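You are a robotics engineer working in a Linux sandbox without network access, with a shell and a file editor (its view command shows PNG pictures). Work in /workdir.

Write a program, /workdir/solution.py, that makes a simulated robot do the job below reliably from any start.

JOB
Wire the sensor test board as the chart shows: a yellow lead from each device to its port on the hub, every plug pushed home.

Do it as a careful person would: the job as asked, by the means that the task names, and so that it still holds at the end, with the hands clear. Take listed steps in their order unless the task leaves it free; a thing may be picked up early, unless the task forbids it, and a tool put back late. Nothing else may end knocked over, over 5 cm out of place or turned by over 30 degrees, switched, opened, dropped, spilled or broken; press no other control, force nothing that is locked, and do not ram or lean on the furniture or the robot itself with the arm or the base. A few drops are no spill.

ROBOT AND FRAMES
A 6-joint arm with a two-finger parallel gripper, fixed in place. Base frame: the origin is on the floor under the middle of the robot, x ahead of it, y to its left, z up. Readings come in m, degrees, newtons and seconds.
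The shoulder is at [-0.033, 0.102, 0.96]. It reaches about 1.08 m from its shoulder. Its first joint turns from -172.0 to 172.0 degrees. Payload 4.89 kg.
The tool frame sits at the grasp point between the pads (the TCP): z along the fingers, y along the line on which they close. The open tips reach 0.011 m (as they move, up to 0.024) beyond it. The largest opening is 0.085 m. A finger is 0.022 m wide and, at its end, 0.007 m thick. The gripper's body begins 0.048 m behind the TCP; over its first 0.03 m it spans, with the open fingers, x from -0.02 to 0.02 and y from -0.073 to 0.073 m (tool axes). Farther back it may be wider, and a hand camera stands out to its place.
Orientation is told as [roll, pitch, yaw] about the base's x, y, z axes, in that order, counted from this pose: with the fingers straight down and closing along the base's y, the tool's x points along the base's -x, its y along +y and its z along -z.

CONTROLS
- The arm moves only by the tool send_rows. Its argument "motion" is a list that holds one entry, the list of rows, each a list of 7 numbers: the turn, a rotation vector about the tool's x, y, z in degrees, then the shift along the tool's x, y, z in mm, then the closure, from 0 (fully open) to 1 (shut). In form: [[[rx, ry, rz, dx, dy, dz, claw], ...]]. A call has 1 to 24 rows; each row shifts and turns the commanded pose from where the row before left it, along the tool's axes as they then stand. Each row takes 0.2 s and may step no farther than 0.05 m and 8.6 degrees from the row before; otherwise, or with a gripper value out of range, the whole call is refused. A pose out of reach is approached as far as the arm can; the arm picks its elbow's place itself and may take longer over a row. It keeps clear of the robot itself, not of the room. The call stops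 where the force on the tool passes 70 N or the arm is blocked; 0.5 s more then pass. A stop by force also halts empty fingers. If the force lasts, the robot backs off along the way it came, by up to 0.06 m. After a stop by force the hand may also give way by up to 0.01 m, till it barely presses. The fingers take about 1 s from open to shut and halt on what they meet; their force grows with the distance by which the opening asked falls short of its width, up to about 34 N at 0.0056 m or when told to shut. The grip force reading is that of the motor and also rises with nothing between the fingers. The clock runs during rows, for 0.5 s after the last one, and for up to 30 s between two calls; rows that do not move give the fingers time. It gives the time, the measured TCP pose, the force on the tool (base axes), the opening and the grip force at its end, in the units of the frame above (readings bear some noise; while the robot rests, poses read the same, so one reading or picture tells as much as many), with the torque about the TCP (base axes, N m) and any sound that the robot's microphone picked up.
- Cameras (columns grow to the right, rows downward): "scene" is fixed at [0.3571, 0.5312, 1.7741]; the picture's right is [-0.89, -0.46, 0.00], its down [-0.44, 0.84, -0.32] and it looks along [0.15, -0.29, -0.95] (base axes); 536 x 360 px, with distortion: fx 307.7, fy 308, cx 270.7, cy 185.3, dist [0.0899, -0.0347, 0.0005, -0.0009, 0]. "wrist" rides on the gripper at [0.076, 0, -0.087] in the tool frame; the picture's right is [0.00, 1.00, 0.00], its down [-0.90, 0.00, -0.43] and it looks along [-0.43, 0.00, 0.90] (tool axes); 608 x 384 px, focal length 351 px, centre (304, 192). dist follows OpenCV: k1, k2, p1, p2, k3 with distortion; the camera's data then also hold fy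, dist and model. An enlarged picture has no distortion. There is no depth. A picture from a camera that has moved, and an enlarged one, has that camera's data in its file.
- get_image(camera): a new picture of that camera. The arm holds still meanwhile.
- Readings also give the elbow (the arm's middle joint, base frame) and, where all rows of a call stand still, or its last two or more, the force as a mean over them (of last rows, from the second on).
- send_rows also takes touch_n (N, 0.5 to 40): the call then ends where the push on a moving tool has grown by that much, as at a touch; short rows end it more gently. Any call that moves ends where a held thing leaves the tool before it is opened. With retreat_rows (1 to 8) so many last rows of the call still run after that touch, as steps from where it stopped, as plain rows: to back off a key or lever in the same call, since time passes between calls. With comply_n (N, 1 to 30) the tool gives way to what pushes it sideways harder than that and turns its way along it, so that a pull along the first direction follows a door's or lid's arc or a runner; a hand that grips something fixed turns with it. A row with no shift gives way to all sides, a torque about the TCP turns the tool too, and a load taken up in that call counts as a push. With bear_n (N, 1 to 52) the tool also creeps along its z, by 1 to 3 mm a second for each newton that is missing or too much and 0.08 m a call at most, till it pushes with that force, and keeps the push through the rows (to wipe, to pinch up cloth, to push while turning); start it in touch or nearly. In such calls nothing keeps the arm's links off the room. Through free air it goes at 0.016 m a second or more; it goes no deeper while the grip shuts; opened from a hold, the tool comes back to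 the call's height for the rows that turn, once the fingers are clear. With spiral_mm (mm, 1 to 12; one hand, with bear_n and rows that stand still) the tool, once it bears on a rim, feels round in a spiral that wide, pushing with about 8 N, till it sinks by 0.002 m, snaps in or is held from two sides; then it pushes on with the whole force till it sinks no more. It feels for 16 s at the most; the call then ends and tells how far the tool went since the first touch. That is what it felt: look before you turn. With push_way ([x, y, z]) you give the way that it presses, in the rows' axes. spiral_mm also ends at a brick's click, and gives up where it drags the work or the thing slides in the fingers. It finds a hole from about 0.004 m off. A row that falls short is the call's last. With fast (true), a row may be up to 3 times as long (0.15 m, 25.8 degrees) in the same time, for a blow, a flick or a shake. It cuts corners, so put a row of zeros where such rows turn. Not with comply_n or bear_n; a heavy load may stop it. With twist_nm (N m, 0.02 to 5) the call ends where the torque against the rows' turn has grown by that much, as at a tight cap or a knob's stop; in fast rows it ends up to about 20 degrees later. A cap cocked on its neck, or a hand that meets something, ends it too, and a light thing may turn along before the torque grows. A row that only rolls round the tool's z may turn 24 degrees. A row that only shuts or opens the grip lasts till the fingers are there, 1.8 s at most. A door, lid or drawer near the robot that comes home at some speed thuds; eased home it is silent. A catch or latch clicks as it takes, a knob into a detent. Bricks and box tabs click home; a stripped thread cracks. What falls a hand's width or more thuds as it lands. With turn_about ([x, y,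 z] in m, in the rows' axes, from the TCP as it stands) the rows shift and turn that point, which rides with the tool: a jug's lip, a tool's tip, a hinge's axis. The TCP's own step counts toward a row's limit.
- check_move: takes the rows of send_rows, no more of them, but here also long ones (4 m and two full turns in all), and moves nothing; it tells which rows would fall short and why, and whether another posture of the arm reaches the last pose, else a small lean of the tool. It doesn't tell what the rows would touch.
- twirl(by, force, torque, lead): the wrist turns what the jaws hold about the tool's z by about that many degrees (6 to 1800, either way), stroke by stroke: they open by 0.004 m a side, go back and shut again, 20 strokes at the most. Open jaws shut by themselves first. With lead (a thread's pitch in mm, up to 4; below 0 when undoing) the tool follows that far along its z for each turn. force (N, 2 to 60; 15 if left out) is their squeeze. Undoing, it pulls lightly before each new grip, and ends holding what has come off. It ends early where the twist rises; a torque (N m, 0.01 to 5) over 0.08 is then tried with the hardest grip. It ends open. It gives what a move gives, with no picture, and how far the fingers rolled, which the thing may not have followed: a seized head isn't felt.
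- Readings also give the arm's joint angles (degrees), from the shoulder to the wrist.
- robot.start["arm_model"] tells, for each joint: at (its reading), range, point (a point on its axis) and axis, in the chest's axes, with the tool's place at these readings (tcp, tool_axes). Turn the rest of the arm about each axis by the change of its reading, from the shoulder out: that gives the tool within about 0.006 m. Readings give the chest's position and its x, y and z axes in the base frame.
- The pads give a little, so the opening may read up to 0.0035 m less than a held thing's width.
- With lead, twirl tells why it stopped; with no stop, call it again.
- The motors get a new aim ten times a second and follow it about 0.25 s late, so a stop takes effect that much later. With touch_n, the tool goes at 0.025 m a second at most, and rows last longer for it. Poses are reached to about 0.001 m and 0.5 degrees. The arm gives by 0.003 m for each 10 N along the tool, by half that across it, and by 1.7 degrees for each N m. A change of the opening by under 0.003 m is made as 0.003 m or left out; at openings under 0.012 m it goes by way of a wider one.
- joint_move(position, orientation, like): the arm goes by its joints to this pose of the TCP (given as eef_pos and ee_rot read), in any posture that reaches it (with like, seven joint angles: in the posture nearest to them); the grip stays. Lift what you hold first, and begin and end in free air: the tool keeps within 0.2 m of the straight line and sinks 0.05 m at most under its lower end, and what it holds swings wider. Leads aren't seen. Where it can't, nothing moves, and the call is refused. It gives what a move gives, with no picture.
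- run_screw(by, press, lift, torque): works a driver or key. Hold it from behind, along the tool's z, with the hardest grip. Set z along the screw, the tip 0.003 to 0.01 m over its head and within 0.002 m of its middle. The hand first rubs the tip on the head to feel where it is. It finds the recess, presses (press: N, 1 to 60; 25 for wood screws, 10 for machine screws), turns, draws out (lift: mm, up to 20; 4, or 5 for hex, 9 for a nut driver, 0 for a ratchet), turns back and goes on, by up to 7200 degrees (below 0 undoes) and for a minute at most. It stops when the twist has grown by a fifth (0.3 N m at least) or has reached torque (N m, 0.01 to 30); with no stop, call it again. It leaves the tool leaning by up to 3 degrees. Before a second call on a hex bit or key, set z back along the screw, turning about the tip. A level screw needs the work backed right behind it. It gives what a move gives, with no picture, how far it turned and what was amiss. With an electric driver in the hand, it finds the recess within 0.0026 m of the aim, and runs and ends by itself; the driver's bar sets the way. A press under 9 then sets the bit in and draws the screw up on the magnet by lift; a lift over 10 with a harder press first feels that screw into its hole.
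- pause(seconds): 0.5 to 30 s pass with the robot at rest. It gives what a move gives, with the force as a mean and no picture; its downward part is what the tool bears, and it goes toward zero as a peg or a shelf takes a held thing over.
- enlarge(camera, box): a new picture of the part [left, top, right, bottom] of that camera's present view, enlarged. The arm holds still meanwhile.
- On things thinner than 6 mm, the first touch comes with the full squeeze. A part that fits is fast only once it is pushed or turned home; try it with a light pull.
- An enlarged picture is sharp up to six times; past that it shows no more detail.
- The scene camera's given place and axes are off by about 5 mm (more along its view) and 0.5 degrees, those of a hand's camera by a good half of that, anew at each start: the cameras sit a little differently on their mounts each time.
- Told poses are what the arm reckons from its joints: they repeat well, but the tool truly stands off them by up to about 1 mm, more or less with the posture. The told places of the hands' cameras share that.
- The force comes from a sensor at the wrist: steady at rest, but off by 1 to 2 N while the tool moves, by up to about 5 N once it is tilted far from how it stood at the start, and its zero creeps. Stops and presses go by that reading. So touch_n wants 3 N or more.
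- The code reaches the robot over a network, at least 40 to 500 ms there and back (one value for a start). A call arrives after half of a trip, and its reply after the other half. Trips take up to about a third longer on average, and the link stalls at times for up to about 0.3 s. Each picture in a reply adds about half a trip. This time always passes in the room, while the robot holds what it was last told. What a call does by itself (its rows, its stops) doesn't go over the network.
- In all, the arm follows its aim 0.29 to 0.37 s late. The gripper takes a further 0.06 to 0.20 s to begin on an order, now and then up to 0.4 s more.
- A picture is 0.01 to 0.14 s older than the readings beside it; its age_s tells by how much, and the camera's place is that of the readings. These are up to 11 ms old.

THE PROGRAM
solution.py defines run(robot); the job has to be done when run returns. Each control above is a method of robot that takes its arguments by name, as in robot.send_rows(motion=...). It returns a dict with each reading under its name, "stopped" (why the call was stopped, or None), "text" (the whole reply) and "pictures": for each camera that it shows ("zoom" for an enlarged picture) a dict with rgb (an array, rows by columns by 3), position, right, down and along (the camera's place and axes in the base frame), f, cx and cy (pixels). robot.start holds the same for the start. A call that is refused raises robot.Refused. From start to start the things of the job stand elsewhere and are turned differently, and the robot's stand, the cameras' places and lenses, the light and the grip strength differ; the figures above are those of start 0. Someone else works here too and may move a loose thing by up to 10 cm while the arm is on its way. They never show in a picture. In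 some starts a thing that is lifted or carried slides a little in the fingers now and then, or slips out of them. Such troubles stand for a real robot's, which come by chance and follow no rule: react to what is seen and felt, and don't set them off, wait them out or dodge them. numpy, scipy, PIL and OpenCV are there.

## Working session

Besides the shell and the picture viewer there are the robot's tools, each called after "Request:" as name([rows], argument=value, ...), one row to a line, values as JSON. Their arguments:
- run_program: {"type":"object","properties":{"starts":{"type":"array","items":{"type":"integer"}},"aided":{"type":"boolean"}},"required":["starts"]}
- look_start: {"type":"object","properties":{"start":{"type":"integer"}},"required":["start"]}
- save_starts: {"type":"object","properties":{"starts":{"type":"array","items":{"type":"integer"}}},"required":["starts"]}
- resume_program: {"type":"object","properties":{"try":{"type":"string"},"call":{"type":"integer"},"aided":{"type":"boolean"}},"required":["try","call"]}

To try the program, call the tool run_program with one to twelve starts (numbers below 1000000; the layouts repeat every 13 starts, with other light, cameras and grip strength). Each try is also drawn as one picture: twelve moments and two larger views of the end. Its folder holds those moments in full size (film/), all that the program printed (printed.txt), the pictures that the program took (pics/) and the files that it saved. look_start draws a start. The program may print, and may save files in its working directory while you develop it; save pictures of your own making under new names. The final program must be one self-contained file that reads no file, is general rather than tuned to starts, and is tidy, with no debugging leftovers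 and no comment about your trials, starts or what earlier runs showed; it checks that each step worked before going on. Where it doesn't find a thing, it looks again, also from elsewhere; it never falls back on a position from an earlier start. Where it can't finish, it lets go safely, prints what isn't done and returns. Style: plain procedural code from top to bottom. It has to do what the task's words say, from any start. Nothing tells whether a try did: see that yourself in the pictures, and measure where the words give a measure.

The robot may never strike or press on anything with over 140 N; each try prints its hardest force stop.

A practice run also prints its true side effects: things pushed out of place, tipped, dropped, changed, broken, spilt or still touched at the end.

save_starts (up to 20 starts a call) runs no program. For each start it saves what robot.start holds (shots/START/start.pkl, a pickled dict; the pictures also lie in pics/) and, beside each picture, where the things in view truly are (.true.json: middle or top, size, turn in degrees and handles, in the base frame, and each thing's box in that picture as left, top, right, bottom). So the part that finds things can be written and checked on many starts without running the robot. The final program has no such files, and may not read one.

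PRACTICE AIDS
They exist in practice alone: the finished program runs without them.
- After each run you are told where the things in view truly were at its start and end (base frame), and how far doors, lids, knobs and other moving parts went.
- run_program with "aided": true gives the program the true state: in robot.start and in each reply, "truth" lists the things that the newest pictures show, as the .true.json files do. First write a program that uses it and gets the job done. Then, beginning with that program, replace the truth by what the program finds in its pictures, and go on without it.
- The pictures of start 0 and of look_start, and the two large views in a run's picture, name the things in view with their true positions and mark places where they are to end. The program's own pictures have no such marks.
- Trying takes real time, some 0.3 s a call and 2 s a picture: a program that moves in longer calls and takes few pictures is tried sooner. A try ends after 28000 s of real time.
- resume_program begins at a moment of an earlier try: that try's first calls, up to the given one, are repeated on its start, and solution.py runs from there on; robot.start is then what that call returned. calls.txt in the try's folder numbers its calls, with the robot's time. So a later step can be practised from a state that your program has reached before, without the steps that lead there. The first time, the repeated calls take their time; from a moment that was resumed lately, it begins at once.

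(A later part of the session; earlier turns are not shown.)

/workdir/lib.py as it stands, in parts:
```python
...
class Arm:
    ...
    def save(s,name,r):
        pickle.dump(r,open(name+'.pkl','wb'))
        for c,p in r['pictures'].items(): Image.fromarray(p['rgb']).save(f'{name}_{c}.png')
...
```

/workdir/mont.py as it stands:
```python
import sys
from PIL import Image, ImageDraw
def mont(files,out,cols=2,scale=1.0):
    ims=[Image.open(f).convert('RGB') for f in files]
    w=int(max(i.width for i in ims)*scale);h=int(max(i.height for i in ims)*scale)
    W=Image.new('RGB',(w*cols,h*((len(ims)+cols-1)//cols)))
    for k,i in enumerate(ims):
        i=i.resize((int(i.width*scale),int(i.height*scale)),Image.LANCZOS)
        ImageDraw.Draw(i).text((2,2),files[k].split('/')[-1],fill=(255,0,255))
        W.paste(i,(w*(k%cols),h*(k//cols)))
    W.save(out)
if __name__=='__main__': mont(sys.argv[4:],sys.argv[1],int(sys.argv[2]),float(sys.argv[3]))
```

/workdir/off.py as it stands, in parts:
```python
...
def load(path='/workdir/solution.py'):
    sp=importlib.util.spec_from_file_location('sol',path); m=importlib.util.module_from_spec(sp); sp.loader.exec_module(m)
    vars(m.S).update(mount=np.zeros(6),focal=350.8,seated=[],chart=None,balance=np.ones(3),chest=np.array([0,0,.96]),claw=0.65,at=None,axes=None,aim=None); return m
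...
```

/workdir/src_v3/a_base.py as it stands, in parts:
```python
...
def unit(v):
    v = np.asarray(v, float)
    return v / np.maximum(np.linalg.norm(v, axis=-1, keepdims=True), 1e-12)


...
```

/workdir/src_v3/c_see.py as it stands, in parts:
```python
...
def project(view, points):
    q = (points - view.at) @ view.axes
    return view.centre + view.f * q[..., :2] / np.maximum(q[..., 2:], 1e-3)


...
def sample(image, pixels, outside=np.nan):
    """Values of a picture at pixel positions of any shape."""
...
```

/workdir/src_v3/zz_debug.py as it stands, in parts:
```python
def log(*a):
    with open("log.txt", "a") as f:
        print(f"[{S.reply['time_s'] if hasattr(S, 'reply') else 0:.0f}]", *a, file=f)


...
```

```bash
cd /workdir && cat src/b_plan.py src/e_plan.py
```

```text
# ---------------------------------------------------------------- keeping clear

def dot(a, b):
    return np.sum(a * b, axis=-1)


def arm_at(at, axes):
    """For tool poses: balls along the wrist and forearm, the wrist's roll, and whether the arm gets there."""
    base = S.chest + [0.06, 0, 0]
    z = axes[..., 2]
    wrist = at - 0.242 * z - base
    radius = np.maximum(np.hypot(wrist[..., 0], wrist[..., 1]), 0.135)
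    swing = np.arctan2(wrist[..., 1], wrist[..., 0]) - np.arcsin(0.134 / radius)
    ahead = np.stack([np.cos(swing), np.sin(swing), 0 * swing], -1)
    left = np.cross(UP, ahead)
    link = unit(np.cross(z, left))
    knuckle = wrist - 0.1 * link
    reach = np.hypot(dot(knuckle, ahead), knuckle[..., 2])
    bend = np.arccos(np.clip((reach ** 2 - 0.425 ** 2 - 0.392 ** 2) / (2 * 0.425 * 0.392), -1, 1))
    lean = np.arctan2(dot(knuckle, ahead), knuckle[..., 2]) - np.arctan2(0.392 * np.sin(bend), 0.425 + 0.392 * np.cos(bend))
    elbow = 0.425 * (np.sin(lean)[..., None] * ahead + np.cos(lean)[..., None] * UP)
    end = knuckle - 0.127 * left
    roll = np.degrees(np.arctan2(dot(np.cross(axes[..., 0], link), z), -dot(link, axes[..., 0])))
    fits = (reach < 0.806) & (reach > 0.22) & (radius > 0.24) & (np.abs(dot(z, left)) < 0.95) & (np.abs(roll) < 168)
    balls = [wrist - 0.015 * z, (wrist + knuckle) / 2, knuckle - 0.015 * link, (knuckle + end) / 2, end - 0.015 * left]
    balls += [end + (elbow - end) * t for t in (0.15, 0.3, 0.45, 0.6)]
    return np.stack(balls, -2) + base, roll, fits


def hand_balls(width):
    """The hand as balls (x, y, z, radius) in the tool frame; the finger tips come first."""
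    half = width / 2
    balls = [(x, side * (half + y), FINGER_TIP - 0.002, 0.002)
             for x in (-0.009, 0, 0.009) for y in (0.002, 0.005) for side in (-1, 1)]
    balls += [(x, side * (half + y), z, r) for side in (-1, 1) for x in (-0.006, 0.006)
              for y, z, r in ((0.005, 0.011, 0.006), (0.007, 0.0, 0.008), (0.008, -0.012, 0.009))]
    balls += [(0, side * y, z, r) for side in (-1, 1)
              for y, z, r in ((half + 0.012, -0.025, 0.016), (0.038, -0.042, 0.02), (0.052, -0.06, 0.021), (0.02, -0.06, 0.024))]
    balls += [(0, 0, z, 0.045) for z in (-0.1, -0.135, -0.17, -0.205)]
    balls += [(-0.046, y, z, 0.016) for y in (-0.01, 0.01) for z in (-0.085, -0.11)]
    return np.array(balls + [(0.079, 0, -0.094, 0.024), (0.052, 0, -0.105, 0.012)])


def box_distance(points, centre, half):
    over = np.abs(points - centre) - half
    return np.linalg.norm(np.maximum(over, 0), axis=-1) + np.minimum(over.max(-1), 0)


def rod_distance(points, one, other):
    along = np.clip(dot(points - one, other - one) / dot(other - one, other - one), 0, 1)
    return np.linalg.norm(points - one - along[..., None] * (other - one), axis=-1)


def room_at(points, plugs=()):
    """Distance of points from the table, the board, the chart and the plugs."""
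    if S.origin is None:
        return points[..., 2] - S.table - 0.1
    local = to_board(points)
    low = -SOCKET_HEIGHT
    gaps = [local[..., 2] - low, box_distance(local, (0, 0, low), (0.14, 0.19, PLATE_HEIGHT)),
            box_distance(local, (0, 0, low), (0.046, 0.097, -low)),
            box_distance(local, (0.135, 0, low), (0.003, 0.19, 0.052))]
    gaps += [box_distance(local, (x, y - 0.009, low), (0.016, 0.025, -low)) for x, y in DEVICES.values()]
    gaps += [rod_distance(points, socket_at(name), socket_at(name) + (TAIL + 0.005) * UP) - RADIUS for name in S.seated]
    gaps += [rod_distance(points, p.face - RADIUS * p.way, p.face - (BODY - 0.003) * p.way) - RADIUS for p in plugs]
    if S.chart:
        corner, yaw = S.chart
        up, right = chart_axes(yaw)
        frame = np.array([up, right, np.cross(up, right)]).T
        half = np.array([CHART_SIZE[1], CHART_SIZE[0], 0.2]) / 2
        gaps.append(box_distance((points - corner) @ frame, half, half) - 0.015)
    return np.min(gaps, axis=0)


def body_points(at, axes, width):
    """Middles and radii of all balls of the hand and the arm, and whether the arm gets there."""
    hand = hand_balls(width)
    arm, _, fits = arm_at(at, axes)
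    points = np.concatenate([at[..., None, :] + hand[:, :3] @ np.swapaxes(axes, -1, -2), arm], -2)
    return points, np.concatenate([hand[:, 3], np.full(arm.shape[-2], 0.058)]), fits


def strain(at, axes, width, plugs=(), slack=0.0):
    """How tight tool poses are: small in the open, infinite where something would be hit or out of reach."""
    points, radii, fits = body_points(at, axes, width)
    gaps = room_at(points, plugs) - radii
    cost = np.exp(-np.maximum(gaps[..., 24:].min(-1), 0) / 0.012)
    return np.where(fits & (gaps[..., :12].min(-1) > -slack) & (gaps[..., 12:].min(-1) > 0), cost, np.inf)


def angles_of(axes, at):
    """Yaw, pitch and roll of a pose, the yaw counted the way that the wrist can go."""
    roll, pitch, yaw = Rotation.from_matrix(axes * [-1, 1, -1]).as_euler("xyz", degrees=True)
    wrist = at - 0.242 * axes[:, 2] - S.chest
    middle = np.degrees(np.arctan2(wrist[1], wrist[0])) - 12 - arm_at(at, axes)[1]
    return np.array([middle + (yaw - middle + 180) % 360 - 180, pitch, roll])


def route(goal, headroom):
    """Poses from here to a goal: up, across with all parts at headroom over the table, and down."""
    (at, axes), (goal_at, goal_axes) = S.aim, goal
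    first, last = angles_of(axes, at), angles_of(goal_axes, goal_at)
    count = int(max(np.abs(last - first).max() / 7.0, np.linalg.norm(goal_at - at) / 0.04)) + 2
    share = np.linspace(0, 1, count)[:, None]
    turns = np.array([attitude(*angles) for angles in first + share * (last - first)])
    places = at + share * (goal_at - at)
    width = 0.085 * (1 - S.claw)
    for _ in range(12):
        points, radii, fits = body_points(places, turns, width)
        lack = np.maximum(S.table + headroom - (points[..., 2] - radii).min(-1), 0)
        tight = (room_at(points) - radii).min(-1) < 0.012
        lack = np.maximum(lack, 0.03 * ndimage.maximum_filter1d(tight, 3))
        far = np.linalg.norm(points[:, -7] - S.chest - [0.06, 0, 0], axis=1) > 0.8
        if lack.max() < 1e-4 and not far.any():
            break
        places = places + lack[:, None] * UP - 0.015 * far[:, None] * unit((points[:, -7] - S.chest) * [1, 1, 0])
    log("route unfit", fits.astype(int)) if not fits.all() else None
    return [(at + min(places[0, 2] - at[2], 0.06) * UP, axes), *zip(places, turns), goal]


def travel(at, axes, headroom=0.15):
    """Go to a pose through free air."""
    for _ in range(3):
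        arrived = glide(route((at, axes), headroom), step=0.03 if S.held else 0.045)
        if S.held and not holding():
            raise Trouble("the plug slipped out of the fingers")
        if arrived:
            return
        if "out of reach" in S.halt:
            glide([(S.at + 0.04 * unit((S.chest - S.at) * [1, 1, 0]), S.axes)])
        elif "left the tool" not in S.halt:
            break
    raise Trouble("the arm was stopped on its way")


def vantage(target, yaw, pitch, distance, row=130, shifts=(0.0,)):
    """Free poses to look from, as near to the asked ones as the arm and the room allow."""
    changes = sorted(product((0, 20, -20, 40, -40, 65, -65, 90, -90, 135, -135), (0, 12, -12, 25), (1, 0.85, 1.2)),
                     key=lambda c: abs(c[0]) + 2.5 * abs(c[1]) + 150 * abs(c[2] - 1))
    for turn, tilt, scale in changes:
        at, axes = viewpoint(target, yaw + turn, pitch + tilt, distance * scale, row)
        places = at + np.array(shifts)[:, None] * axes[:, 1]
        if strain(places, np.array([axes] * len(places)), 0.085 * (1 - S.claw)).max() < 0.1:
            return [(place, axes) for place in places]
    raise Trouble("there is no free place to look from")


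# ---------------------------------------------------------------- looking for plugs

def heading_yaw(way):
    """The hand's yaw that puts the camera on the given side."""
    return np.degrees(np.arctan2(-way[1], -way[0]))


def loose(plugs):
    return [p for p in plugs if all(np.linalg.norm(p.middle - socket_at(name) - 0.017 * UP) > 0.013 for name in S.seated)]


def inspect(place, yaw, span, distance=0.27):
    """The loose plugs round a place, from two views."""
    poses = vantage(place, yaw + (0, 35, -35)[S.attempt % 3], 18, distance, 125, (-0.22 * distance, 0.22 * distance))
    views = []
    for pose in sorted(poses, key=lambda pose: np.linalg.norm(pose[0] - S.at)):
        travel(*pose, headroom=0.14)
        views.append(look(place, span))
    plugs = loose(find_plugs(views))
    log('found', [(*np.round(to_board(p.face) * 100).astype(int).tolist(), round(np.degrees(np.arctan2(p.way[1], p.way[0]))), round(np.degrees(np.arcsin(-p.way[2]))), round(p.score, 2)) for p in plugs])
    return plugs


def scan_side(side):
    """Pictures of the table on one side of the board, and the plugs that lie flat there."""
    travel(*vantage(on_board(0.05, side * 0.26, -SOCKET_HEIGHT), side * 80, 15, 0.42, 125)[0])
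    views = [look(on_board(x, side * 0.26, -SOCKET_HEIGHT), 0.44) for x in (-0.05, 0.17)]
    plugs = distinct([p for view in views for p in find_plugs([view]) if side * to_board(p.face)[1] > 0.135])
    log("side", side, [(*np.round(to_board(p.face)[:2] * 100).astype(int).tolist(), round(p.score, 2)) for p in plugs])
    return views, plugs


def take_stock(side):
    """Note where the leads lie on one side of the board; gives their plugs."""
    S.sides[side], plugs = scan_side(side)
    for view in S.sides[side]:
        view.gap = cv2.distanceTransform(np.uint8(view.yellow < 0.5), cv2.DIST_L2, 3)
    S.resting += plugs
    return plugs


def alike(one, other, within):
    return np.linalg.norm(one.middle - other.middle) < within and one.way @ other.way > 0.9


def rested(plug):
    """Whether the plug still lies as it did before the present lead was moved."""
    return any(alike(plug, p, 0.008) for p in S.resting)


def in_open(plug):
    return np.abs(to_board(plug.middle)[:2]).max() > 0.135


def tethered(plug, views):
    """Whether the pictures show unbroken yellow from the plug to well over the board."""
    grid = plane_grid(on_board(0, 0, RADIUS - SOCKET_HEIGHT), *spin(S.yaw).T[:2], (0.3, 0.42), 0.0012)
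    local = to_board(grid)
    at_plug = np.linalg.norm((grid - plug.middle)[..., :2], axis=-1) < 0.004
    over_board = np.all(np.abs(local[..., :2]) < (0.14, 0.16), axis=-1)
    yellow = np.max([sample(view.yellow, project(view, grid), 0) for view in views], axis=0) > 0.3
    labels = ndimage.label(ndimage.binary_dilation(yellow))[0]
    return np.intersect1d(labels[at_plug], labels[over_board]).any()


def clutter(points):
    """How close points on the table are to the leads that were last seen there, from 0 to 1."""
    gaps = [sample(view.gap, project(view, points), 1e3) * np.linalg.norm(points - view.at, axis=-1) / view.f
            for views in S.sides.values() for view in views]
    return np.exp(-np.min(gaps, axis=0) / 0.015)


# ---------------------------------------------------------------- planning

def in_hand(slant):
    """Face and way, in the tool frame, of a plug that is gripped at a slant to the fingers."""
    s, c = np.sin(np.radians(slant)), np.cos(np.radians(slant))
    way, inward = np.array([s, 0, c]), np.sign(slant) * np.array([c, 0, -s])
    corners = np.array([[-FINGER_HALF, 0, FINGER_TIP], [FINGER_HALF, 0, FINGER_TIP]])
    return ((corners @ inward).min() + 0.0058) * inward + ((corners @ way).max() + 0.0035) * way, way


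def upright():
    """Face and way, in the tool frame, of a plug that is gripped from behind."""
    return np.array([0, 0, FINGER_TIP + 0.0095]), np.array([0.0, 0.0, 1.0])


def poses_for(face, way, hold, rolls):
    """Tool poses, rolled about a plug's axis, that have the plug in the given hold."""
    level = unit(np.cross(way, UP)) if abs(way[2]) < 0.9999 else np.array([0.0, 1.0, 0.0])
    rolls = np.radians(np.asarray(rolls))[:, None]
    closing = np.cos(rolls) * level + np.sin(rolls) * np.cross(way, level)
    outside = np.stack([np.broadcast_to(way, closing.shape), closing, np.cross(way, closing)], -1)
    axes = outside @ np.array([hold[1], [0, 1, 0], np.cross(hold[1], [0, 1, 0])])
    return face - axes @ hold[0], axes


def grips(plug, slant, others):
    """Tool poses that grip a plug at a slant, with their costs."""
    rolls = np.array([0, 5, -5, 10, -10, 15, -15, 25, -25, 45, -45, 70, -70, 90])
    at, axes = poses_for(plug.face, plug.way, in_hand(slant), np.concatenate([rolls, rolls + 180]))
    points, radii, _ = body_points(at, axes, JAWS)
    lift = np.clip(0.0006 - (room_at(points[:, :12]) - radii[:12]).min(-1), 0, 0.003)
    at = at + lift[:, None] * UP
    cost = strain(at, axes, JAWS, others, 0.001) + 0.5 * strain(at + 0.06 * UP, axes, JAWS)
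    return at, axes, cost + 2 * axes[:, 2, 1] ** 2 + 250 * lift


def cord_side(hold, axes):
    """The level direction in which the cord leaves the hand while its plug points down."""
    return unit(axes[..., 0] * [1, 1, 0]) * (1 if hold[1][0] < -0.4 else -1)


def insertions(hold, name, toward):
    """Tool poses that have a held plug home in a socket, with their costs. The cord should leave toward a place."""
    at, axes = poses_for(socket_at(name) + SEAT * UP, -UP, hold, range(0, 360, 10))
    cost = strain(at, axes, 0.022, slack=0.001) + 0.5 * strain(at + 0.1 * UP, axes, 0.022)
    away = cord_side(hold, axes)
    eyes = at + axes @ (LENS + 0.02 * LENS_AXES[:, 2])
    cost += sum(0.5 * np.exp(-np.linalg.norm(eyes - socket_at(n) - 0.06 * UP, axis=1) / 0.03) for n in S.seated)
    cost += 0.6 * (np.arccos(np.clip(away @ unit((toward - socket_at(name)) * [1, 1, 0]), -1, 1)) / (np.pi / 2)) ** 2
    return at, axes, cost


def plan_grip(plug, others, name=None, toward=None):
    """The cheapest grip of a plug, for a socket or else just to move it: its cost and the tool pose."""
    best = (np.inf, None)
    for slant in (25, 30, 35, 40, 45, -35, -45) if name else (45, 60, 75, 90, 105, -60, -75, -90):
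        at, axes, cost = grips(plug, slant, others)
        if name and np.isfinite(cost.min()):
            cost += insertions(in_hand(slant), name, toward)[2].min() + abs(slant) / 25 + 0.5 * (slant < 0)
        elif not name:
            cost += axes[:, 2, 2] + 1
        if cost.min() < best[0]:
            best = (cost.min(), (at[cost.argmin()], axes[cost.argmin()]))
    return best


def lying(face, way):
    """A plug as it would lie flat there."""
    on_plate = np.all(np.abs(to_board(face)[:2]) < (0.15, 0.2))
    face = np.array([*face[:2], S.table + RADIUS + on_plate * PLATE_HEIGHT])
    return SimpleNamespace(face=face, way=way, middle=face - 0.017 * way, views=0)


def crowding(plug):
    """How much is in the way of a plug that is to lie there."""
    line = plug.face + np.linspace(0.02, -0.07, 7)[:, None] * plug.way
    return clutter(line).mean() + np.exp(-(room_at(line + 0.03 * UP).min() - 0.01) / 0.008)


def awkwardness(plug):
    """How hard a plug that is left there will be to grip at a slant, though it may settle a little differently."""
    settled = [lying(plug.face - back * plug.way, spin(turn) @ plug.way)
               for back, turn in ((0, 0), (0.02, 0), (0, 0.35), (0, -0.35))]
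    return np.mean([min(5, *(grips(p, slant, [])[2].min() + slant / 25 for slant in (35, 45))) for p in settled])


def landing(port, side):
    """Where to set down a lead's free plug while its other plug goes into the port."""
    def cost(plug):
        x, y, _ = to_board(plug.face)
        return (2 * crowding(plug) + awkwardness(plug) + 40 * x ** 2 + 5 * (side * y < 0)
                + sum(2 * np.exp(-np.linalg.norm(plug.face - tried) / 0.05) for tried in S.landings))

    places = [lying(socket_at(port) + 0.25 * way, way) for way in direction(np.radians(np.arange(0, 360, 8)), 0)]
    spot = min((p for p in places if abs(to_board(p.face)[0] - 0.005) < 0.095), key=cost).face
    log("landing", np.round(to_board(spot), 3))
    S.landings.append(spot)
    return spot


def slide_in(plug, others):
    """For a plug with others close by: a grip from above, and a start in line with it from which the fingers push those aside."""
    at, axes, cost = grips(plug, 90, [])
    for ahead in (0.045, 0.06, -0.05, -0.07):
        start = ahead * unit(plug.way * [1, 1, 0])
        total = cost + strain(at + start, axes, JAWS, others, 0.001) + strain(at + start / 2, axes, JAWS, slack=0.001)
        if np.isfinite(total.min()):
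            return (at[total.argmin()], axes[total.argmin()]), start
    return None, None
```

```bash
cd /workdir && cat src/c_see.py src/d_plug.py
```

```text
# ---------------------------------------------------------------- pictures

def mounted(view, mount):
    """Place and axes of the camera of a picture, with the mount's error taken out."""
    return view.told_at + view.told_axes @ mount[:3], view.told_axes @ Rotation.from_rotvec(mount[3:]).as_matrix()


def make_view(picture):
    axes = np.array([picture["right"], picture["down"], picture["along"]], float).T
    view = SimpleNamespace(rgb=np.asarray(picture["rgb"], np.float32), f=float(picture["f"]),
                           centre=np.array([picture["cx"], picture["cy"]], float),
                           told_at=np.array(picture["position"], float),
                           told_axes=Rotation.from_matrix(axes).as_matrix())
    view.at, view.axes = mounted(view, S.mount)
    view.tool_axes = view.told_axes @ LENS_AXES.T
    view.tool_at = view.told_at - view.tool_axes @ LENS
    view.yellow = yellow_of(view.rgb)
    view.black = black_of(view.rgb, view.yellow)
    return view


def look(target=None, span=None):
    """A picture from the hand; with a target, enlarged to show about span metres around it."""
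    box = [0, 0, *PICTURE]
    if target is not None:
        at, axes = lens_pose(S.at, S.axes)
        q = (target - at) @ axes
        size = np.array(PICTURE) * np.clip(S.focal * span / q[2] / PICTURE[0], 1 / 6, 1)
        corner = np.clip(S.focal * q[:2] / q[2] + (PICTURE - size) / 2, 0, PICTURE - size)
        box = [int(round(v)) for v in (*corner, *(corner + size))]
    view = make_view(S.robot.enlarge(camera="wrist", box=box)["pictures"]["zoom"])
    if np.linalg.norm(S.aim[0] - view.tool_at) > 0.0025:
        log("drift", np.round((S.aim[0] - view.tool_at) * 1000, 1))
    S.aim = (view.tool_at, view.tool_axes)
    return view


def lens_pose(at, axes):
    own = axes @ LENS_AXES
    return at + axes @ LENS + own @ S.mount[:3], own


def viewpoint(target, yaw, pitch, distance, row=130):
    """The tool pose from which the target shows in the middle column at the given row."""
    axes = attitude(yaw, pitch)
    sight = lens_pose(np.zeros(3), axes)[1] @ unit([0, row - PICTURE[1] / 2, S.focal])
    return target - distance * sight - axes @ LENS, axes


def project(view, points):
    q = (points - view.at) @ view.axes
    return view.centre + view.f * q[..., :2] / np.maximum(q[..., 2:], 1e-3)


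def sight_line(view, pixels):
    q = (np.asarray(pixels, float) - view.centre) / view.f
    return unit(np.concatenate([q, np.ones_like(q[..., :1])], -1) @ view.axes.T)


def sample(image, pixels, outside=np.nan):
    """Values of a picture at pixel positions of any shape."""
    flat = np.asarray(pixels, np.float32).reshape(-1, 2) - 0.5
    grid = np.resize(flat, (-(-len(flat) // 1024), 1024, 2))
    values = cv2.remap(image, grid, None, cv2.INTER_LINEAR, borderMode=cv2.BORDER_CONSTANT,
                       borderValue=(outside,) * 4)
    return values.reshape(-1, *image.shape[2:])[:len(flat)].reshape(*np.shape(pixels)[:-1], *image.shape[2:])


def plane_grid(centre, along, across, half, step):
    """Points of a plane: rows go along, columns go across."""
    a, b = (np.arange(-round(h / step), round(h / step) + 1) * step for h in half)
    return centre + a[:, None, None] * along + b[None, :, None] * across


def flatten(view, image, grid):
    values = sample(image, project(view, grid))
    missing = np.isnan(values)
    return np.where(missing, 0 if missing.all() else np.nanmean(values), values).astype(np.float32)


def best_match(image, pattern):
    """Likeness and place (row, column) of the pattern's middle in the image."""
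    rows, cols = np.indices(image.shape)
    never_flat = (image + 4.0 * ((rows + cols) % 2)).astype(np.float32)
    scores = cv2.matchTemplate(never_flat, pattern.astype(np.float32), cv2.TM_CCOEFF_NORMED)
    row, col = np.unravel_index(scores.argmax(), scores.shape)
    return float(scores[row, col]), (row + pattern.shape[0] // 2, col + pattern.shape[1] // 2)


# ---------------------------------------------------------------- the board and the chart

def ring_pattern(distance, soft):
    return np.clip((0.0083 - distance) / soft + 0.5, 0, 1) * np.clip((distance - 0.0032) / soft + 0.5, 0, 1)


def hub_pattern(step):
    """The hub's top: a light ring and a digit for each port."""
    grid = plane_grid(np.zeros(3), np.eye(3)[0], np.eye(3)[1], (0.039, 0.087), step)
    pattern = np.zeros(grid.shape[:2])
    for port in PORTS.values():
        pattern += ring_pattern(np.linalg.norm(grid[..., :2] - port, axis=-1), step)
        pattern += 0.6 * np.all(np.abs(grid[..., :2] - port - [-0.008, 0.017]) < [0.009, 0.005], axis=-1)
    return pattern


def match_hub(view, near, half, step, heights, yaws):
    """The best place, height and turn of the hub in a picture, with its likeness."""
    grey = cv2.GaussianBlur(view.rgb.mean(2), (0, 0), 0.7)
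    pattern = cv2.GaussianBlur(hub_pattern(step), (0, 0), 0.6)
    best = (0.0, near, 0.0)
    for height in heights:
        centre = view.at + (near - view.at) * (height - view.at[2]) / (near[2] - view.at[2])
        for yaw in yaws:
            grid = plane_grid(centre, spin(yaw)[:, 0], spin(yaw)[:, 1], half, step)
            score, place = best_match(flatten(view, grey, grid), pattern)
            if score > best[0]:
                best = (score, grid[place], yaw)
    return best


def find_rings(view):
    """Pixels of the hub's ports in a picture."""
    grey = view.rgb.mean(2)
    step = 0.0002
    patch = plane_grid(np.zeros(3), np.eye(3)[0], np.eye(3)[1], (0.011, 0.011), step)
    pattern = ring_pattern(np.linalg.norm(patch, axis=-1), 0.0008)
    found = {}
    for port in PORTS:
        grid = plane_grid(socket_at(port), np.eye(3)[0], np.eye(3)[1], (0.021, 0.021), step)
        score, place = best_match(flatten(view, grey, grid), pattern)
        if score > 0.7:
            found[port] = project(view, grid[place])
    return found


def fit_board(sightings):
    """Fit the board's pose and the camera's mount to the ports as seen from several sides."""
    def misses(x):
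        out = [x[4:7] / 0.003, x[7:10] / 0.006, x[10:] / 0.0004]
        for k, (view, found) in enumerate(sightings):
            at, axes = mounted(view, x[4:10])
            points = np.array([(*PORTS[p], 0) for p in found]) @ spin(x[3]).T + x[:3]
            q = (points - at - x[10 + 3 * k:13 + 3 * k]) @ axes
            seen = (np.array(list(found.values())) - view.centre) / view.f
            out.append((q[:, :2] - seen * q[:, 2:]).ravel() / 0.00015)
        return np.concatenate(out)

    first = np.concatenate([S.origin, [S.yaw], S.mount, np.zeros(3 * len(sightings))])
    x = least_squares(misses, first, loss="soft_l1", f_scale=2.0, x_scale=0.001).x
    S.origin, S.yaw, S.mount = x[:3], x[3], x[4:10]
    S.table = S.origin[2] - SOCKET_HEIGHT


def spot_board(near):
    """Look down on a place; if the hub shows there, take its pose from that picture."""
    travel(*vantage(near, np.degrees(np.arctan2(near[1], near[0])) / 2, 5, 0.6)[0])
    view = look()
    score, place, yaw = match_hub(view, near, (0.36, 0.5), 0.004, near[2] + np.arange(-0.06, 0.07, 0.03),
                                  np.radians(np.arange(-180, 180, 5)))
    if score < 0.55:
        return None
    close = look(place, 0.36)
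    score, S.origin, S.yaw = match_hub(close, place, (0.075, 0.125), 0.0015,
                                       place[2] + np.arange(-0.09, 0.1, 0.015),
                                       yaw + np.radians(np.arange(-6, 7, 2)))
    found = find_rings(close)
    return (close, found) if len(found) >= 6 else None


def survey_board():
    """Find the board, then measure it and the camera's mount from several sides."""
    scene = S.robot.start["pictures"]["scene"]
    level = S.chest[2] - 0.18
    at, along = np.array(scene["position"]), np.array(scene["along"])
    aimed = at + along * (level - at[2]) / along[2]
    places = [aimed] + [[0.6 * np.cos(a), 0.6 * np.sin(a), level] for a in np.radians([20, -20, 55, -55])]
    for place in places:
        sighting = spot_board(np.array(place))
        if sighting:
            break
    else:
        raise Trouble("the board was not found")
    sightings = [sighting]
    fit_board(sightings)
    for yaw, pitch in ((0, 22), (80, 5), (70, -25), (0, -20), (-70, -25), (-80, 5)):
        travel(*vantage(S.origin, np.degrees(S.yaw) + yaw, pitch, 0.33)[0])
        view = look(S.origin, 0.3)
        found = find_rings(view)
        if len(found) >= 5:
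            sightings.append((view, found))
            fit_board(sightings)
    if len(sightings) < 4:
        raise Trouble("the hub could not be measured")
    rings = [socket_at(port) + 0.006 * spin(angle)[0] for port in PORTS for angle in range(6)]
    white = np.nanmedian([sample(view.rgb, project(view, np.array(rings))) for view, _ in sightings], axis=(0, 1))
    S.balance = white.mean() / white


def chart_axes(yaw):
    """The chart's upward and rightward directions."""
    return spin(yaw) @ [np.sin(CHART_LEAN), 0, np.cos(CHART_LEAN)], spin(yaw) @ [0, -1, 0]


def match_drawing(view, near, half, step, yaws):
    """The best place and turn of the chart's hub drawing in a picture, with its likeness."""
    grey = cv2.GaussianBlur(view.rgb.mean(2), (0, 0), 0.7)
    grid = plane_grid(np.zeros(3), np.eye(3)[0], np.eye(3)[1], np.array(DRAWING_SIZE[::-1]) / 2 + 0.015, step)
    pattern = 1.0 * np.any(np.abs(grid[..., :2]) > np.array(DRAWING_SIZE[::-1]) / 2, axis=-1)
    for port in PORTS:
        pattern += 0.55 * (np.linalg.norm(grid[..., :2] - disc_at(port), axis=-1) < 0.0138)
    best = (0.0, near, 0.0)
    for depth in np.arange(-4, 5) * step * 8:
        for yaw in yaws:
            grid = plane_grid(near + depth * unit(near - view.at), *chart_axes(yaw), half, step)
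            score, place = best_match(flatten(view, grey, grid), pattern)
            if score > best[0]:
                best = (score, grid[place], yaw)
    return best


def disc_at(port):
    return np.array(PORTS[port]) * [0.0187 / 0.022, -0.03 / 0.044]


def read_chart():
    """Find the chart and read each device's port from the colours in its hub drawing."""
    height = S.table + 0.003 + DRAWING_AT[1] * np.cos(CHART_LEAN)
    for side, pitch in ((0.03, -25), (0.2, -30), (-0.15, -30), (0.03, -15)):
        near = on_board(0.31, side, height - S.origin[2])
        travel(*vantage(near, np.degrees(S.yaw), pitch, 0.5, 150)[0])
        score, place, yaw = match_drawing(look(), near, (0.2, 0.32), 0.003, S.yaw + np.radians(np.arange(-30, 31, 6)))
        if score < 0.6:
            continue
        view = look(place, 0.25)
        score, place, yaw = match_drawing(view, place, (0.07, 0.095), 0.001, yaw + np.radians(np.arange(-8, 9, 2)))
        up, right = chart_axes(yaw)

        def colour(spots):
            return np.nanmedian(sample(view.rgb, project(view, place + np.array(spots) @ [up, right])), axis=0)

        paper = colour([(a, b) for a in (-0.048, 0.048) for b in np.linspace(-0.06, 0.06, 9)])
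        beside_digit = [(a, b) for a in (-0.003, 0, 0.003) for b in (-0.0102, -0.009, 0.009, 0.0102)]
        seen = np.array([colour(disc_at(port) + beside_digit) / paper for port in PORTS])
        cost = np.linalg.norm(seen[:, None] - np.array(list(COLOURS.values())), axis=2)
        ports, names = linear_sum_assignment(np.nan_to_num(cost, nan=9.0))
        log("chart", round(score, 2), np.round(place, 3), round(np.degrees(yaw)), np.round(cost[ports, names], 2))
        if score > 0.7 and cost[ports, names].max() < 0.4:
            place = view.at + (place - view.at) * (height - view.at[2]) / (place[2] - view.at[2])
            S.chart = (place - DRAWING_AT[0] * right - DRAWING_AT[1] * up, yaw)
            return {list(COLOURS)[n]: list(PORTS)[p] for p, n in zip(ports, names) if list(COLOURS)[n]}
    raise Trouble("the chart could not be read")


# ---------------------------------------------------------------- finding plugs

def yellow_of(rgb):
    """How yellow each pixel is, from 0 to 1."""
    red, green, blue = np.moveaxis(cv2.GaussianBlur(rgb, (0, 0), 0.7) * S.balance, -1, 0)
    strength = (np.minimum(red, 1.15 * green) - blue) / (np.maximum(red, green) + 20)
    hue = (green + 3) / (red + 3)
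    return (np.clip((strength - 0.12) / 0.2, 0, 1) * np.clip((hue - 0.68) / 0.07, 0, 1)
            * np.clip((1.25 - hue) / 0.1, 0, 1)).astype(np.float32)


def black_of(rgb, yellow):
    """How black each pixel is against the yellow near it, from 0 to 1."""
    light = cv2.GaussianBlur(rgb, (0, 0), 0.5).max(2)
    nearby = cv2.GaussianBlur(light * yellow, (0, 0), 10) / (cv2.GaussianBlur(yellow, (0, 0), 10) + 1e-3)
    return np.clip((0.62 - light / (nearby + 1)) / 0.16, 0, 1).astype(np.float32)


def draw_plug(eye, rays, face, way, soft):
    """What rays from an eye meet of a plug: shares of its yellow, of its black band and of the air beside it."""
    def edge(distance):
        return 1 / (1 + np.exp(np.clip(-2.5 * distance / soft, -30, 30)))

    def chord(radius):
        half = np.sqrt(np.maximum(radius ** 2 - miss ** 2, 0)) * slant / across
        return depth + half, depth - np.abs(half), depth + np.abs(half)

    def solid(radius, start, stop):
        _, near, far = chord(radius)
        return edge(radius - miss) * edge((far - start) * across) * edge((stop - near) * across)

    off = eye - face
    slant = way @ rays.T
    across = np.sqrt(np.maximum(1 - slant ** 2, 1e-3))
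    height = dot(off, way)[..., None]
    reach = (height * slant - off @ rays.T) / across ** 2
    miss = np.sqrt(np.maximum(dot(off, off)[..., None] - height ** 2 - (reach * across) ** 2, 1e-12))
    depth = -height - reach * slant
    entry = chord(RADIUS)[0]
    body = solid(RADIUS, 0, BODY)
    sleeve = solid(np.interp(depth, [BODY, TAIL], [0.0051, 0.0032]), BODY - 0.002, TAIL)
    band = edge(RADIUS - miss) * edge((entry - BAND[0]) * across) * edge((BAND[1] - entry) * across)
    pin = solid(0.0025, -PIN, 0) * (slant < 0)
    beside = solid(RADIUS + 0.005, 0.003, BODY - 0.003) * (1 - solid(RADIUS + 0.002, -0.01, TAIL + 0.01))
    return np.maximum(body - band, sleeve) * (1 - pin), band, beside


def patch_of(view, middle, step):
    """Rays round a point's image and the yellow and black that they see; None if the picture does not show it."""
    sight = unit(middle - view.at)
    side = unit(np.cross(sight, view.axes[:, 1]))
    grid = plane_grid(middle, side, np.cross(sight, side), (0.027, 0.027), step).reshape(-1, 3)
    grid = grid[np.linalg.norm(grid - middle, axis=1) < 0.027]
    seen = sample(view.yellow, project(view, grid))
    known = np.isfinite(seen)
    if known.mean() < 0.85 or sight @ view.axes[:, 2] < 0:
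        return None
    return view.at, unit(grid[known] - view.at), seen[known], sample(view.black, project(view, grid[known]), 0)


def likeness(patches, face, way, soft):
    """How well plugs agree with the patches: about 1 for a true one."""
    scores = []
    for eye, rays, seen, black in patches:
        yellow, band, beside = (part ** 3 for part in draw_plug(eye, rays, face, way, soft))
        shares = [(part @ colour + 0.3) / (part.sum(-1) + 1)
                  for part, colour in ((yellow, seen), (band, seen), (band, 1 - black), (beside, seen))]
        scores.append(2 * shares[0] - 1 - 0.3 * shares[1] - 0.3 * shares[2] - 0.25 * shares[3])
    return np.mean(scores, axis=0)


def direction(heading, dip):
    return np.stack([np.cos(dip) * np.cos(heading), np.cos(dip) * np.sin(heading), -np.sin(dip) + 0 * heading], -1)


def fit_plug(views, face, way):
    """Refine a plug's pose; with one view only it is taken to lie flat at the given height."""
    patches = [p for p in (patch_of(view, face - 0.017 * way, 0.0007) for view in views) if p]
    if not patches:
        return None
    flat = len(patches) == 1
    side = unit(np.cross(UP, way) + 1e-9)
    moves = np.array([way, side] if flat else [way, side, np.cross(way, side)])

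    def pose(x):
        new_way = unit(way + x[len(moves):] @ moves[1:] / 0.015)
        return face + x[:len(moves)] @ moves + 0.017 * (new_way - way), new_way

    def misses(x, soft):
        return np.concatenate([draw_plug(eye, rays, *pose(x), soft)[0] - seen for eye, rays, seen, _ in patches] + [x * 50])

    x = np.zeros(2 * len(moves) - 1)
    for soft in (0.0015, 0.0006):
        x = least_squares(lambda mm: misses(mm / 1000, soft), x * 1000 + 0.01, diff_step=None, max_nfev=15, xtol=1e-3).x / 1000
    face, way = pose(x)
    if abs(way[2]) < 0.09 and abs((face - 0.017 * way)[2] - S.table - RADIUS) < 0.0015:
        way = unit(way * [1, 1, 0])
        face = np.array([*face[:2], S.table + RADIUS])
    return SimpleNamespace(face=face, way=way, middle=face - 0.017 * way, views=len(patches),
                           score=float(likeness(patches, face, way, 0.0006)))


def thick_spots(view):
    """Rays to the places of a picture where the yellow is thicker than a cord."""
    scale = view.f * max(-view.axes[2, 2], 0.5) / max(view.at[2] - S.table - 0.02, 0.08)
    thick = cv2.GaussianBlur(view.yellow, (0, 0), 0.004 * scale)
    peaks = (thick > 0.6) & (thick == cv2.dilate(thick, np.ones((int(0.012 * scale) | 1,) * 2, np.uint8)))
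    labels, count = ndimage.label(peaks)
    pixels = np.reshape(ndimage.center_of_mass(peaks, labels, range(1, count + 1)), (-1, 2))
    return sight_line(view, pixels[:, ::-1] + 0.5)


def distinct(plugs):
    """The plugs without their doubles, best first."""
    plugs = sorted(plugs, key=lambda p: -p.score)
    return [p for k, p in enumerate(plugs) if all(np.linalg.norm(p.middle - q.middle) > 0.011 for q in plugs[:k])]


def best_plug(views, middle, ways, asides):
    """The plug that fits best about a point, out of the given ways and shifts to the side; None if none does."""
    patches = [p for p in (patch_of(view, middle, 0.0016) for view in views) if p]
    if len(patches) < min(len(views), 2):
        return None
    faces = np.concatenate([middle + ahead * ways + aside * np.cross(UP, ways)
                            for ahead in (0.016, 0.019, 0.022) for aside in asides])
    ways = np.resize(ways, faces.shape)
    scores = likeness(patches, faces, ways, 0.0012)
    plug = fit_plug(views, faces[scores.argmax()], ways[scores.argmax()]) if scores.max() > 0.25 else None
    return plug if plug and plug.score > 0.55 else None


def find_plugs(views):
    """The plugs that the views show, best first. One view finds only those that lie flat."""
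    spots = [thick_spots(view) for view in views]
    headings = [np.linspace(0, 2 * np.pi, int(24 * np.cos(dip)) + 1, endpoint=False) for dip in DIPS]
    any_way = np.concatenate([direction(heading, dip) for heading, dip in zip(headings, DIPS)])
    plugs = []
    for (one, rays), (other, other_rays) in combinations(zip(views, spots), 2):
        for a, b in product(rays, other_rays):
            (s, t), *_ = np.linalg.lstsq(np.array([a, -b]).T, other.at - one.at, rcond=None)
            p, q = one.at + s * a, other.at + t * b
            if np.linalg.norm(p - q) < 0.006 and -0.005 < p[2] - S.table < 0.16 and all(
                    np.linalg.norm(plug.middle - p) > 0.006 for plug in plugs):
                plugs += filter(None, [best_plug(views, (p + q) / 2, any_way, [0])])
    flat = direction(np.radians(np.arange(0, 360, 15)), 0)
    for ray in spots[0]:
        place = views[0].at + ray * (S.table + RADIUS - views[0].at[2]) / ray[2]
        place += np.all(np.abs(to_board(place)[:2]) < (0.14, 0.19)) * PLATE_HEIGHT * ray / ray[2]
        # Plugs that touch make one spot between them, so the places round it are tried too.
        for shift in [0 * UP, *0.008 * flat[::4]]:
            if all(np.linalg.norm(plug.middle - place) > 0.008 or plug.score < 0.88 for plug in plugs):
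                plugs += filter(None, [best_plug(views, place + shift, flat, [-0.002, 0.002])])
    return distinct(plugs)
```

```bash
cd /workdir && cat t12.py t13.py off.py sb.sh && ls runs | tail -30 && ls runs/029_start204 | head -100
```

```text
import off,pickle,numpy as np,glob,sys,time,re
m=off.load(); m.keep=lambda *a:None
for f in sorted(glob.glob('runs/026_*/k*_hold.pkl'))+['runs/028_start13/k2808_hold.pkl','runs/028_start13/k4027_hold.pkl']:
    v,h0,h1=pickle.load(open(f,'rb'))
    if abs(h0[1][0])>0.3 and np.random.rand()>0.15: continue
    m.S.held=h0; m.S.at=v.tool_at; m.S.axes=v.tool_axes; m.look=lambda *a:v
    o=[]; m.log=lambda *a:o.append(a)
    t=time.time(); m.measure_hold(False); t=time.time()-t
    tip=lambda h:(h[0]+0.009*h[1])*1000
    print(f[9:-9],'up' if abs(h0[1][0])<0.3 else 'sl',o[0][1],o[0][2],'tip old',np.round(tip(h1)-tip(h0),1)[::2],'new',np.round(tip(m.S.held)-tip(h0),1)[::2],round(t,2))
import off,pickle,numpy as np,sys,cv2,glob
from PIL import Image
from mont import mont
m=off.load(); fs=[]
run=sys.argv[1]
vars(m.S).update(pickle.load(open(f'runs/{run}/Send.pkl','rb')))
for a in sys.argv[2:]:
    f=glob.glob(f'runs/{run}/k{a}_hole.pkl')[0]
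    v=pickle.load(open(f,'rb'))
    hf=[x for x in sorted(glob.glob(f'runs/{run}/k*_hold.pkl')) if x<f][-1]
    face,way=pickle.load(open(hf,'rb'))[2]
    im=(255*(v.rgb/255)**0.7).astype(np.uint8).copy()
    e1=np.cross([0,1,0],way); ang=np.linspace(0,2*np.pi,60)[:,None]
    for s,r in ((-0.009,0.0025),(0.0022,.0071),(0.0082,.0071),(0.028,.0071)):
        P=face-s*way+r*(np.cos(ang)*e1+np.sin(ang)*np.array([0,1,0]))
        for u in m.project(v,v.tool_at+P@v.tool_axes.T): cv2.circle(im,(int(u[0]),int(u[1])),0,(0,255,255),-1)
    tip=v.tool_at+v.tool_axes@(face+0.009*way); tip[2]=m.S.origin[2]
    for u in m.project(v,tip+0.0031*m.direction(ang[:,0],0)): cv2.circle(im,(int(u[0]),int(u[1])),0,(255,0,0),-1)
    o='v/'+f.split('/')[-1][:-4]+'.png'; Image.fromarray(im[40:384,190:420]).save(o); fs.append(o)
mont(fs,'v/m.png',5,1.2)
import json,pickle,numpy as np,importlib.util,cv2
from PIL import Image
def load(path='/workdir/solution.py'):
    sp=importlib.util.spec_from_file_location('sol',path); m=importlib.util.module_from_spec(sp); sp.loader.exec_module(m)
    vars(m.S).update(mount=np.zeros(6),focal=350.8,seated=[],chart=None,balance=np.ones(3),chest=np.array([0,0,.96]),claw=0.65,at=None,axes=None,aim=None); return m
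def pic(f):
    d=json.load(open(f[:-4]+'.json')); d['rgb']=np.array(Image.open(f).convert('RGB')); return d
def overlay(m,v,plugs,yellow=False):
    im=v.rgb.astype(np.uint8).copy()
    if yellow: im=np.repeat((m.yellow_of(v.rgb)*255).astype(np.uint8)[...,None],3,2)
    uv=np.indices(im.shape[:2])[::-1].reshape(2,-1).T+0.5; rays=m.sight_line(v,uv)
    for p in plugs:
        c=m.project(v,p.middle); near=np.linalg.norm(uv-c,axis=1)<v.f*0.035/np.linalg.norm(p.middle-v.at)
        if not near.any(): continue
        P=np.zeros(len(uv)); P[near]=m.draw_plug(v.at,rays[near],p.face,p.way,0.0002)[0]
        cs,_=cv2.findContours((P.reshape(im.shape[:2])>0.5).astype(np.uint8),cv2.RETR_LIST,cv2.CHAIN_APPROX_NONE)
        cv2.drawContours(im,cs,-1,(255,0,0),1); cv2.putText(im,'%.2f'%p.score,(int(c[0])+8,int(c[1])-8),0,0.4,(255,0,255),1)
    return im
#!/bin/bash
# very brief summary: only leads with something unusual
python3 sm.py $1 | sed -E 's/[0-9]+:NOTE probe [-0-9.]+ \[[^]]*\]/p/g; s/[0-9]+:STOPPED +e? ?\[[^]]*\]/s/g; s/[0-9]+:NOTE swept [-0-9. ]+/sw /g; s/[0-9]+:route unfit[^g>T]*//g; s/FORCED DROP/DROP/g; s/TROUBLE the plug slipped out of the fingers/SLIP/g;s/[0-9]+:PUT DOWN [0-9.]+ \[[^]]*\] \[[^]]*\]/PD/g; s/ _start[0-9]+ [0-9]+://; s/[0-9]+:hold \[[^]]*\] \[[^]]*\]/h/g; s/[0-9]+:NOTE caught \[[^]]*\]/c/g; s/[0-9]*:pushed \[[^]]*\] NOSNAP/NS/g; s/TROUBLE the (plug is |lead.s )?/T:/g; s/ board.*//' | grep -E "^0|SEATED| p |NS|T:|TROUBLE|SLIP|pop|NOTE|STOP|closed|HEARD|pulled" | cut -c1-${2:-260}
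020_start1
021_start0
022_start2
022_start3
022_start4
022_start5
023_start6
023_start7
023_start8
023_start9
024_start10
024_start11
024_start6
024_start7
025_start6
026_start100
026_start12
026_start6
026_start7
027_start100
028_start13
028_start14
028_start15
028_start16
029_start201
029_start202
029_start203
029_start204
029_start205
029_start206
S0040.pkl
S0180.pkl
S0311.pkl
S0445.pkl
S0590.pkl
S0730.pkl
S1013.pkl
Send.pkl
calls.txt
film
film.png
k0094_hold.pkl
k0097_hole.pkl
k0164_hold.pkl
k0167_hole.pkl
k0228_hold.pkl
k0231_hole.pkl
k0296_hold.pkl
k0299_hole.pkl
k0358_hold.pkl
k0360_hole.pkl
k0430_hold.pkl
k0432_hole.pkl
k0494_hold.pkl
k0496_hole.pkl
k0516_hold.pkl
k0519_hole.pkl
k0575_hold.pkl
k0578_hole.pkl
k0635_hold.pkl
k0638_hole.pkl
k0658_hold.pkl
k0661_hole.pkl
k0715_hold.pkl
k0717_hole.pkl
k0782_hold.pkl
k0785_hole.pkl
k0809_hold.pkl
k0812_hole.pkl
k0821_swept.pkl
k0852_hold.pkl
k0855_hole.pkl
k0864_swept.pkl
k0903_hold.pkl
k0905_hole.pkl
k0915_swept.pkl
k0935_hold.pkl
k0938_hole.pkl
k0998_hold.pkl
k1000_hole.pkl
k1090_hold.pkl
k1093_hole.pkl
k1112_hold.pkl
k1115_hole.pkl
k1170_hold.pkl
k1172_hole.pkl
k1191_check.pkl
k1196_check.pkl
k1204_check.pkl
log.txt
pics
printed.txt
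s0143_lying.png
s0180_done.png
s0275_lying.png
s0311_done.png
s0401_lying.png
s0445_done.png
s0557_lying.png
s0590_done.png
s0698_lying.png
s0730_done.png
s0803_failed.png
s0840_failed.png
s0887_failed.png
s0974_lying.png
s1013_done.png
s1150_lying.png
s1186_done.png
solution.py
```

```bash
cd /workdir && cat mont.py; cat > t14.py <<'E'
# montage of hold pictures with overlay
import off,pickle,numpy as np,sys,cv2,glob
from PIL import Image
from mont import mont
m=off.load(); fs=[]
def ov(v,face,way,col=(0,255,255),im=None):
    if im is None: im=(255*(v.rgb/255)**0.7).astype(np.uint8).copy()
    e1=m.unit(np.cross([0,1,0],way)); e2=np.cross(way,e1); ang=np.linspace(0,2*np.pi,50)[:,None]
    for s,r in ((-0.009,0.0025),(0.0022,.0071),(0.0082,.0071),(0.028,.0071)):
        P=face-s*way+r*(np.cos(ang)*e1+np.sin(ang)*e2)
        for u in m.project(v,v.tool_at+P@v.tool_axes.T): cv2.circle(im,(int(u[0]),int(u[1])),0,col,-1)
    return im
if __name__=='__main__':
  for a in sys.argv[1:]:
    for f in sorted(glob.glob(f'runs/{a}_hold.pkl')):
        v,h0,h1=pickle.load(open(f,'rb'))
        im=ov(v,*h1)
        o='v/'+f.split('/')[1][-3:]+f.split('/')[-1][:-4]+'.png'; Image.fromarray(im[20:384,160:450]).save(o); fs.append(o)
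  mont(fs,'v/m.png',5,1.1)
E
python3 t14.py '029_start204/k078?' '029_start204/k0809' '029_start204/k0852' '029_start204/k0903' '029_start204/k0094' '029_start204/k0164' '029_start204/k0228' '029_start204/k0296' '029_start204/k0516' '029_start204/k0658'
```

```text
import sys
from PIL import Image, ImageDraw
def mont(files,out,cols=2,scale=1.0):
    ims=[Image.open(f).convert('RGB') for f in files]
    w=int(max(i.width for i in ims)*scale);h=int(max(i.height for i in ims)*scale)
    W=Image.new('RGB',(w*cols,h*((len(ims)+cols-1)//cols)))
    for k,i in enumerate(ims):
        i=i.resize((int(i.width*scale),int(i.height*scale)),Image.LANCZOS)
        ImageDraw.Draw(i).text((2,2),files[k].split('/')[-1],fill=(255,0,255))
        W.paste(i,(w*(k%cols),h*(k//cols)))
    W.save(out)
if __name__=='__main__': mont(sys.argv[4:],sys.argv[1],int(sys.argv[2]),float(sys.argv[3]))
```

View /workdir/v/m.png

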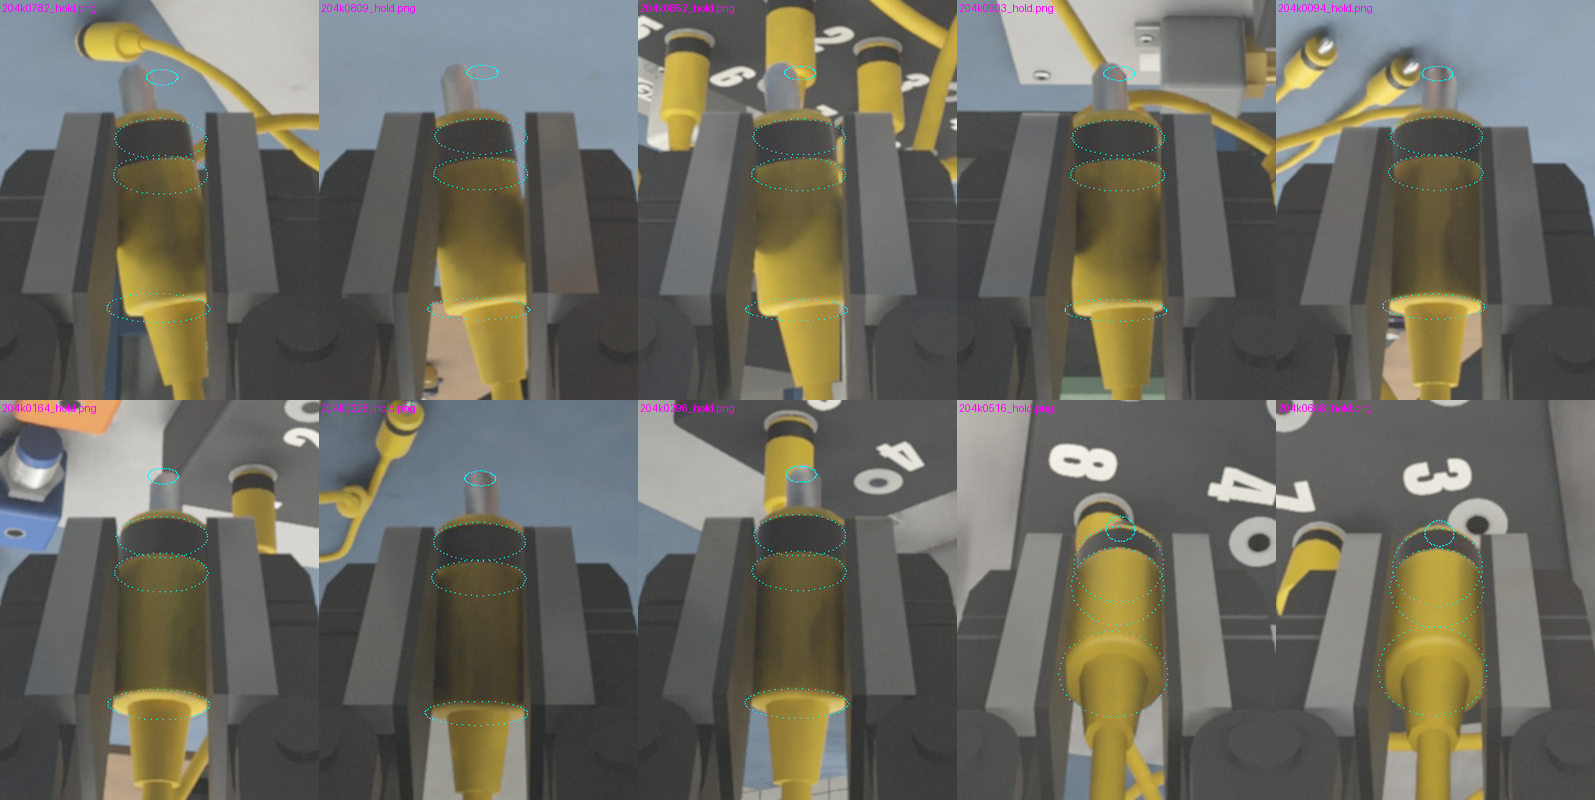

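```bash
cd /workdir && cat > t15.py <<'E'
import off,pickle,numpy as np,sys,cv2,glob,re
from PIL import Image
from mont import mont
from t14 import ov,m
def lean(view,face,way):
    pivot=face-0.011*way
    leans=np.radians(np.arange(-15,15.1,1))[:,None]
    ways=np.cos(leans)*way+np.sin(leans)*[0,1,0]
    across=np.cross(np.cross(way,[0,1,0]),ways)
    s=np.linspace(0.0305,0.038,6)[:,None]
    r=np.interp(s,[m.BODY,m.TAIL],[0.0051,0.0032])
    def yel(off):
        P=pivot-(s-0.011)*ways[:,None]+off*across[:,None]
        return m.sample(view.yellow,m.project(view,view.tool_at+P@view.tool_axes.T),0).mean(-1)
    sc=sum(yel(k*(r-d))-yel(k*(r+d)) for k in(1,-1) for d in (0.0004,0.001))/4
    k=(sc-0.3*np.abs(leans[:,0])).argmax()
    return np.degrees(leans[k,0]),sc[k],sc[15],pivot+0.011*ways[k],ways[k]
rows=[]
for f in sorted(glob.glob('runs/02[689]_*/k*_hold.pkl')):
    v,h0,h1=pickle.load(open(f,'rb'))
    a,sc,s0,fa,wa=lean(v,*h1)
    t=int(f[-13:-9]); L=open(f.rsplit('/',1)[0]+'/log.txt').read().splitlines()
    nx=[l for l in L if int(l[1:l.index(']')])>=t and ('touch' in l or 'probe' in l)][:1]
    ok=bool(nx) and 'touch' in nx[0]
    rows.append((f,abs(h1[1][0])>0.3,a,sc,s0,ok,v,fa,wa))
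for sl in (True,False):
    R=[r for r in rows if r[1]==sl]
    print('slanted' if sl else 'upright',len(R),'first ok',sum(r[5] for r in R))
    for a in sorted(set(round(abs(r[2])) for r in R)):
        Q=[r for r in R if round(abs(r[2]))==a]; print(' ',a,len(Q),sum(r[5] for r in Q),np.round(np.min([r[3] for r in Q]),2),np.round(np.median([r[3] for r in Q]),2))
fs=[]
for r in sorted(rows,key=lambda r:-abs(r[2]))[:20]:
    im=ov(r[6],r[7],r[8]); o='v/%s_%s_%d_%d_%.2f.png'%(r[0].split('/')[1][-3:],r[0][-13:-9],r[2],r[5],r[3]); Image.fromarray(im[20:384,190:420]).save(o); fs.append(o)
mont(fs,'v/m.png',7,1.0)
E
python3 t15.py
```

```text
Traceback (most recent call last):
  File "/workdir/t15.py", line 23, in <module>
    nx=[l for l in L if int(l[1:l.index(']')])>=t and ('touch' in l or 'probe' in l)][:1]
                        ~~~^^^^^^^^^^^^^^^^^^^
ValueError: invalid literal for int() with base 10: '1 1'
```

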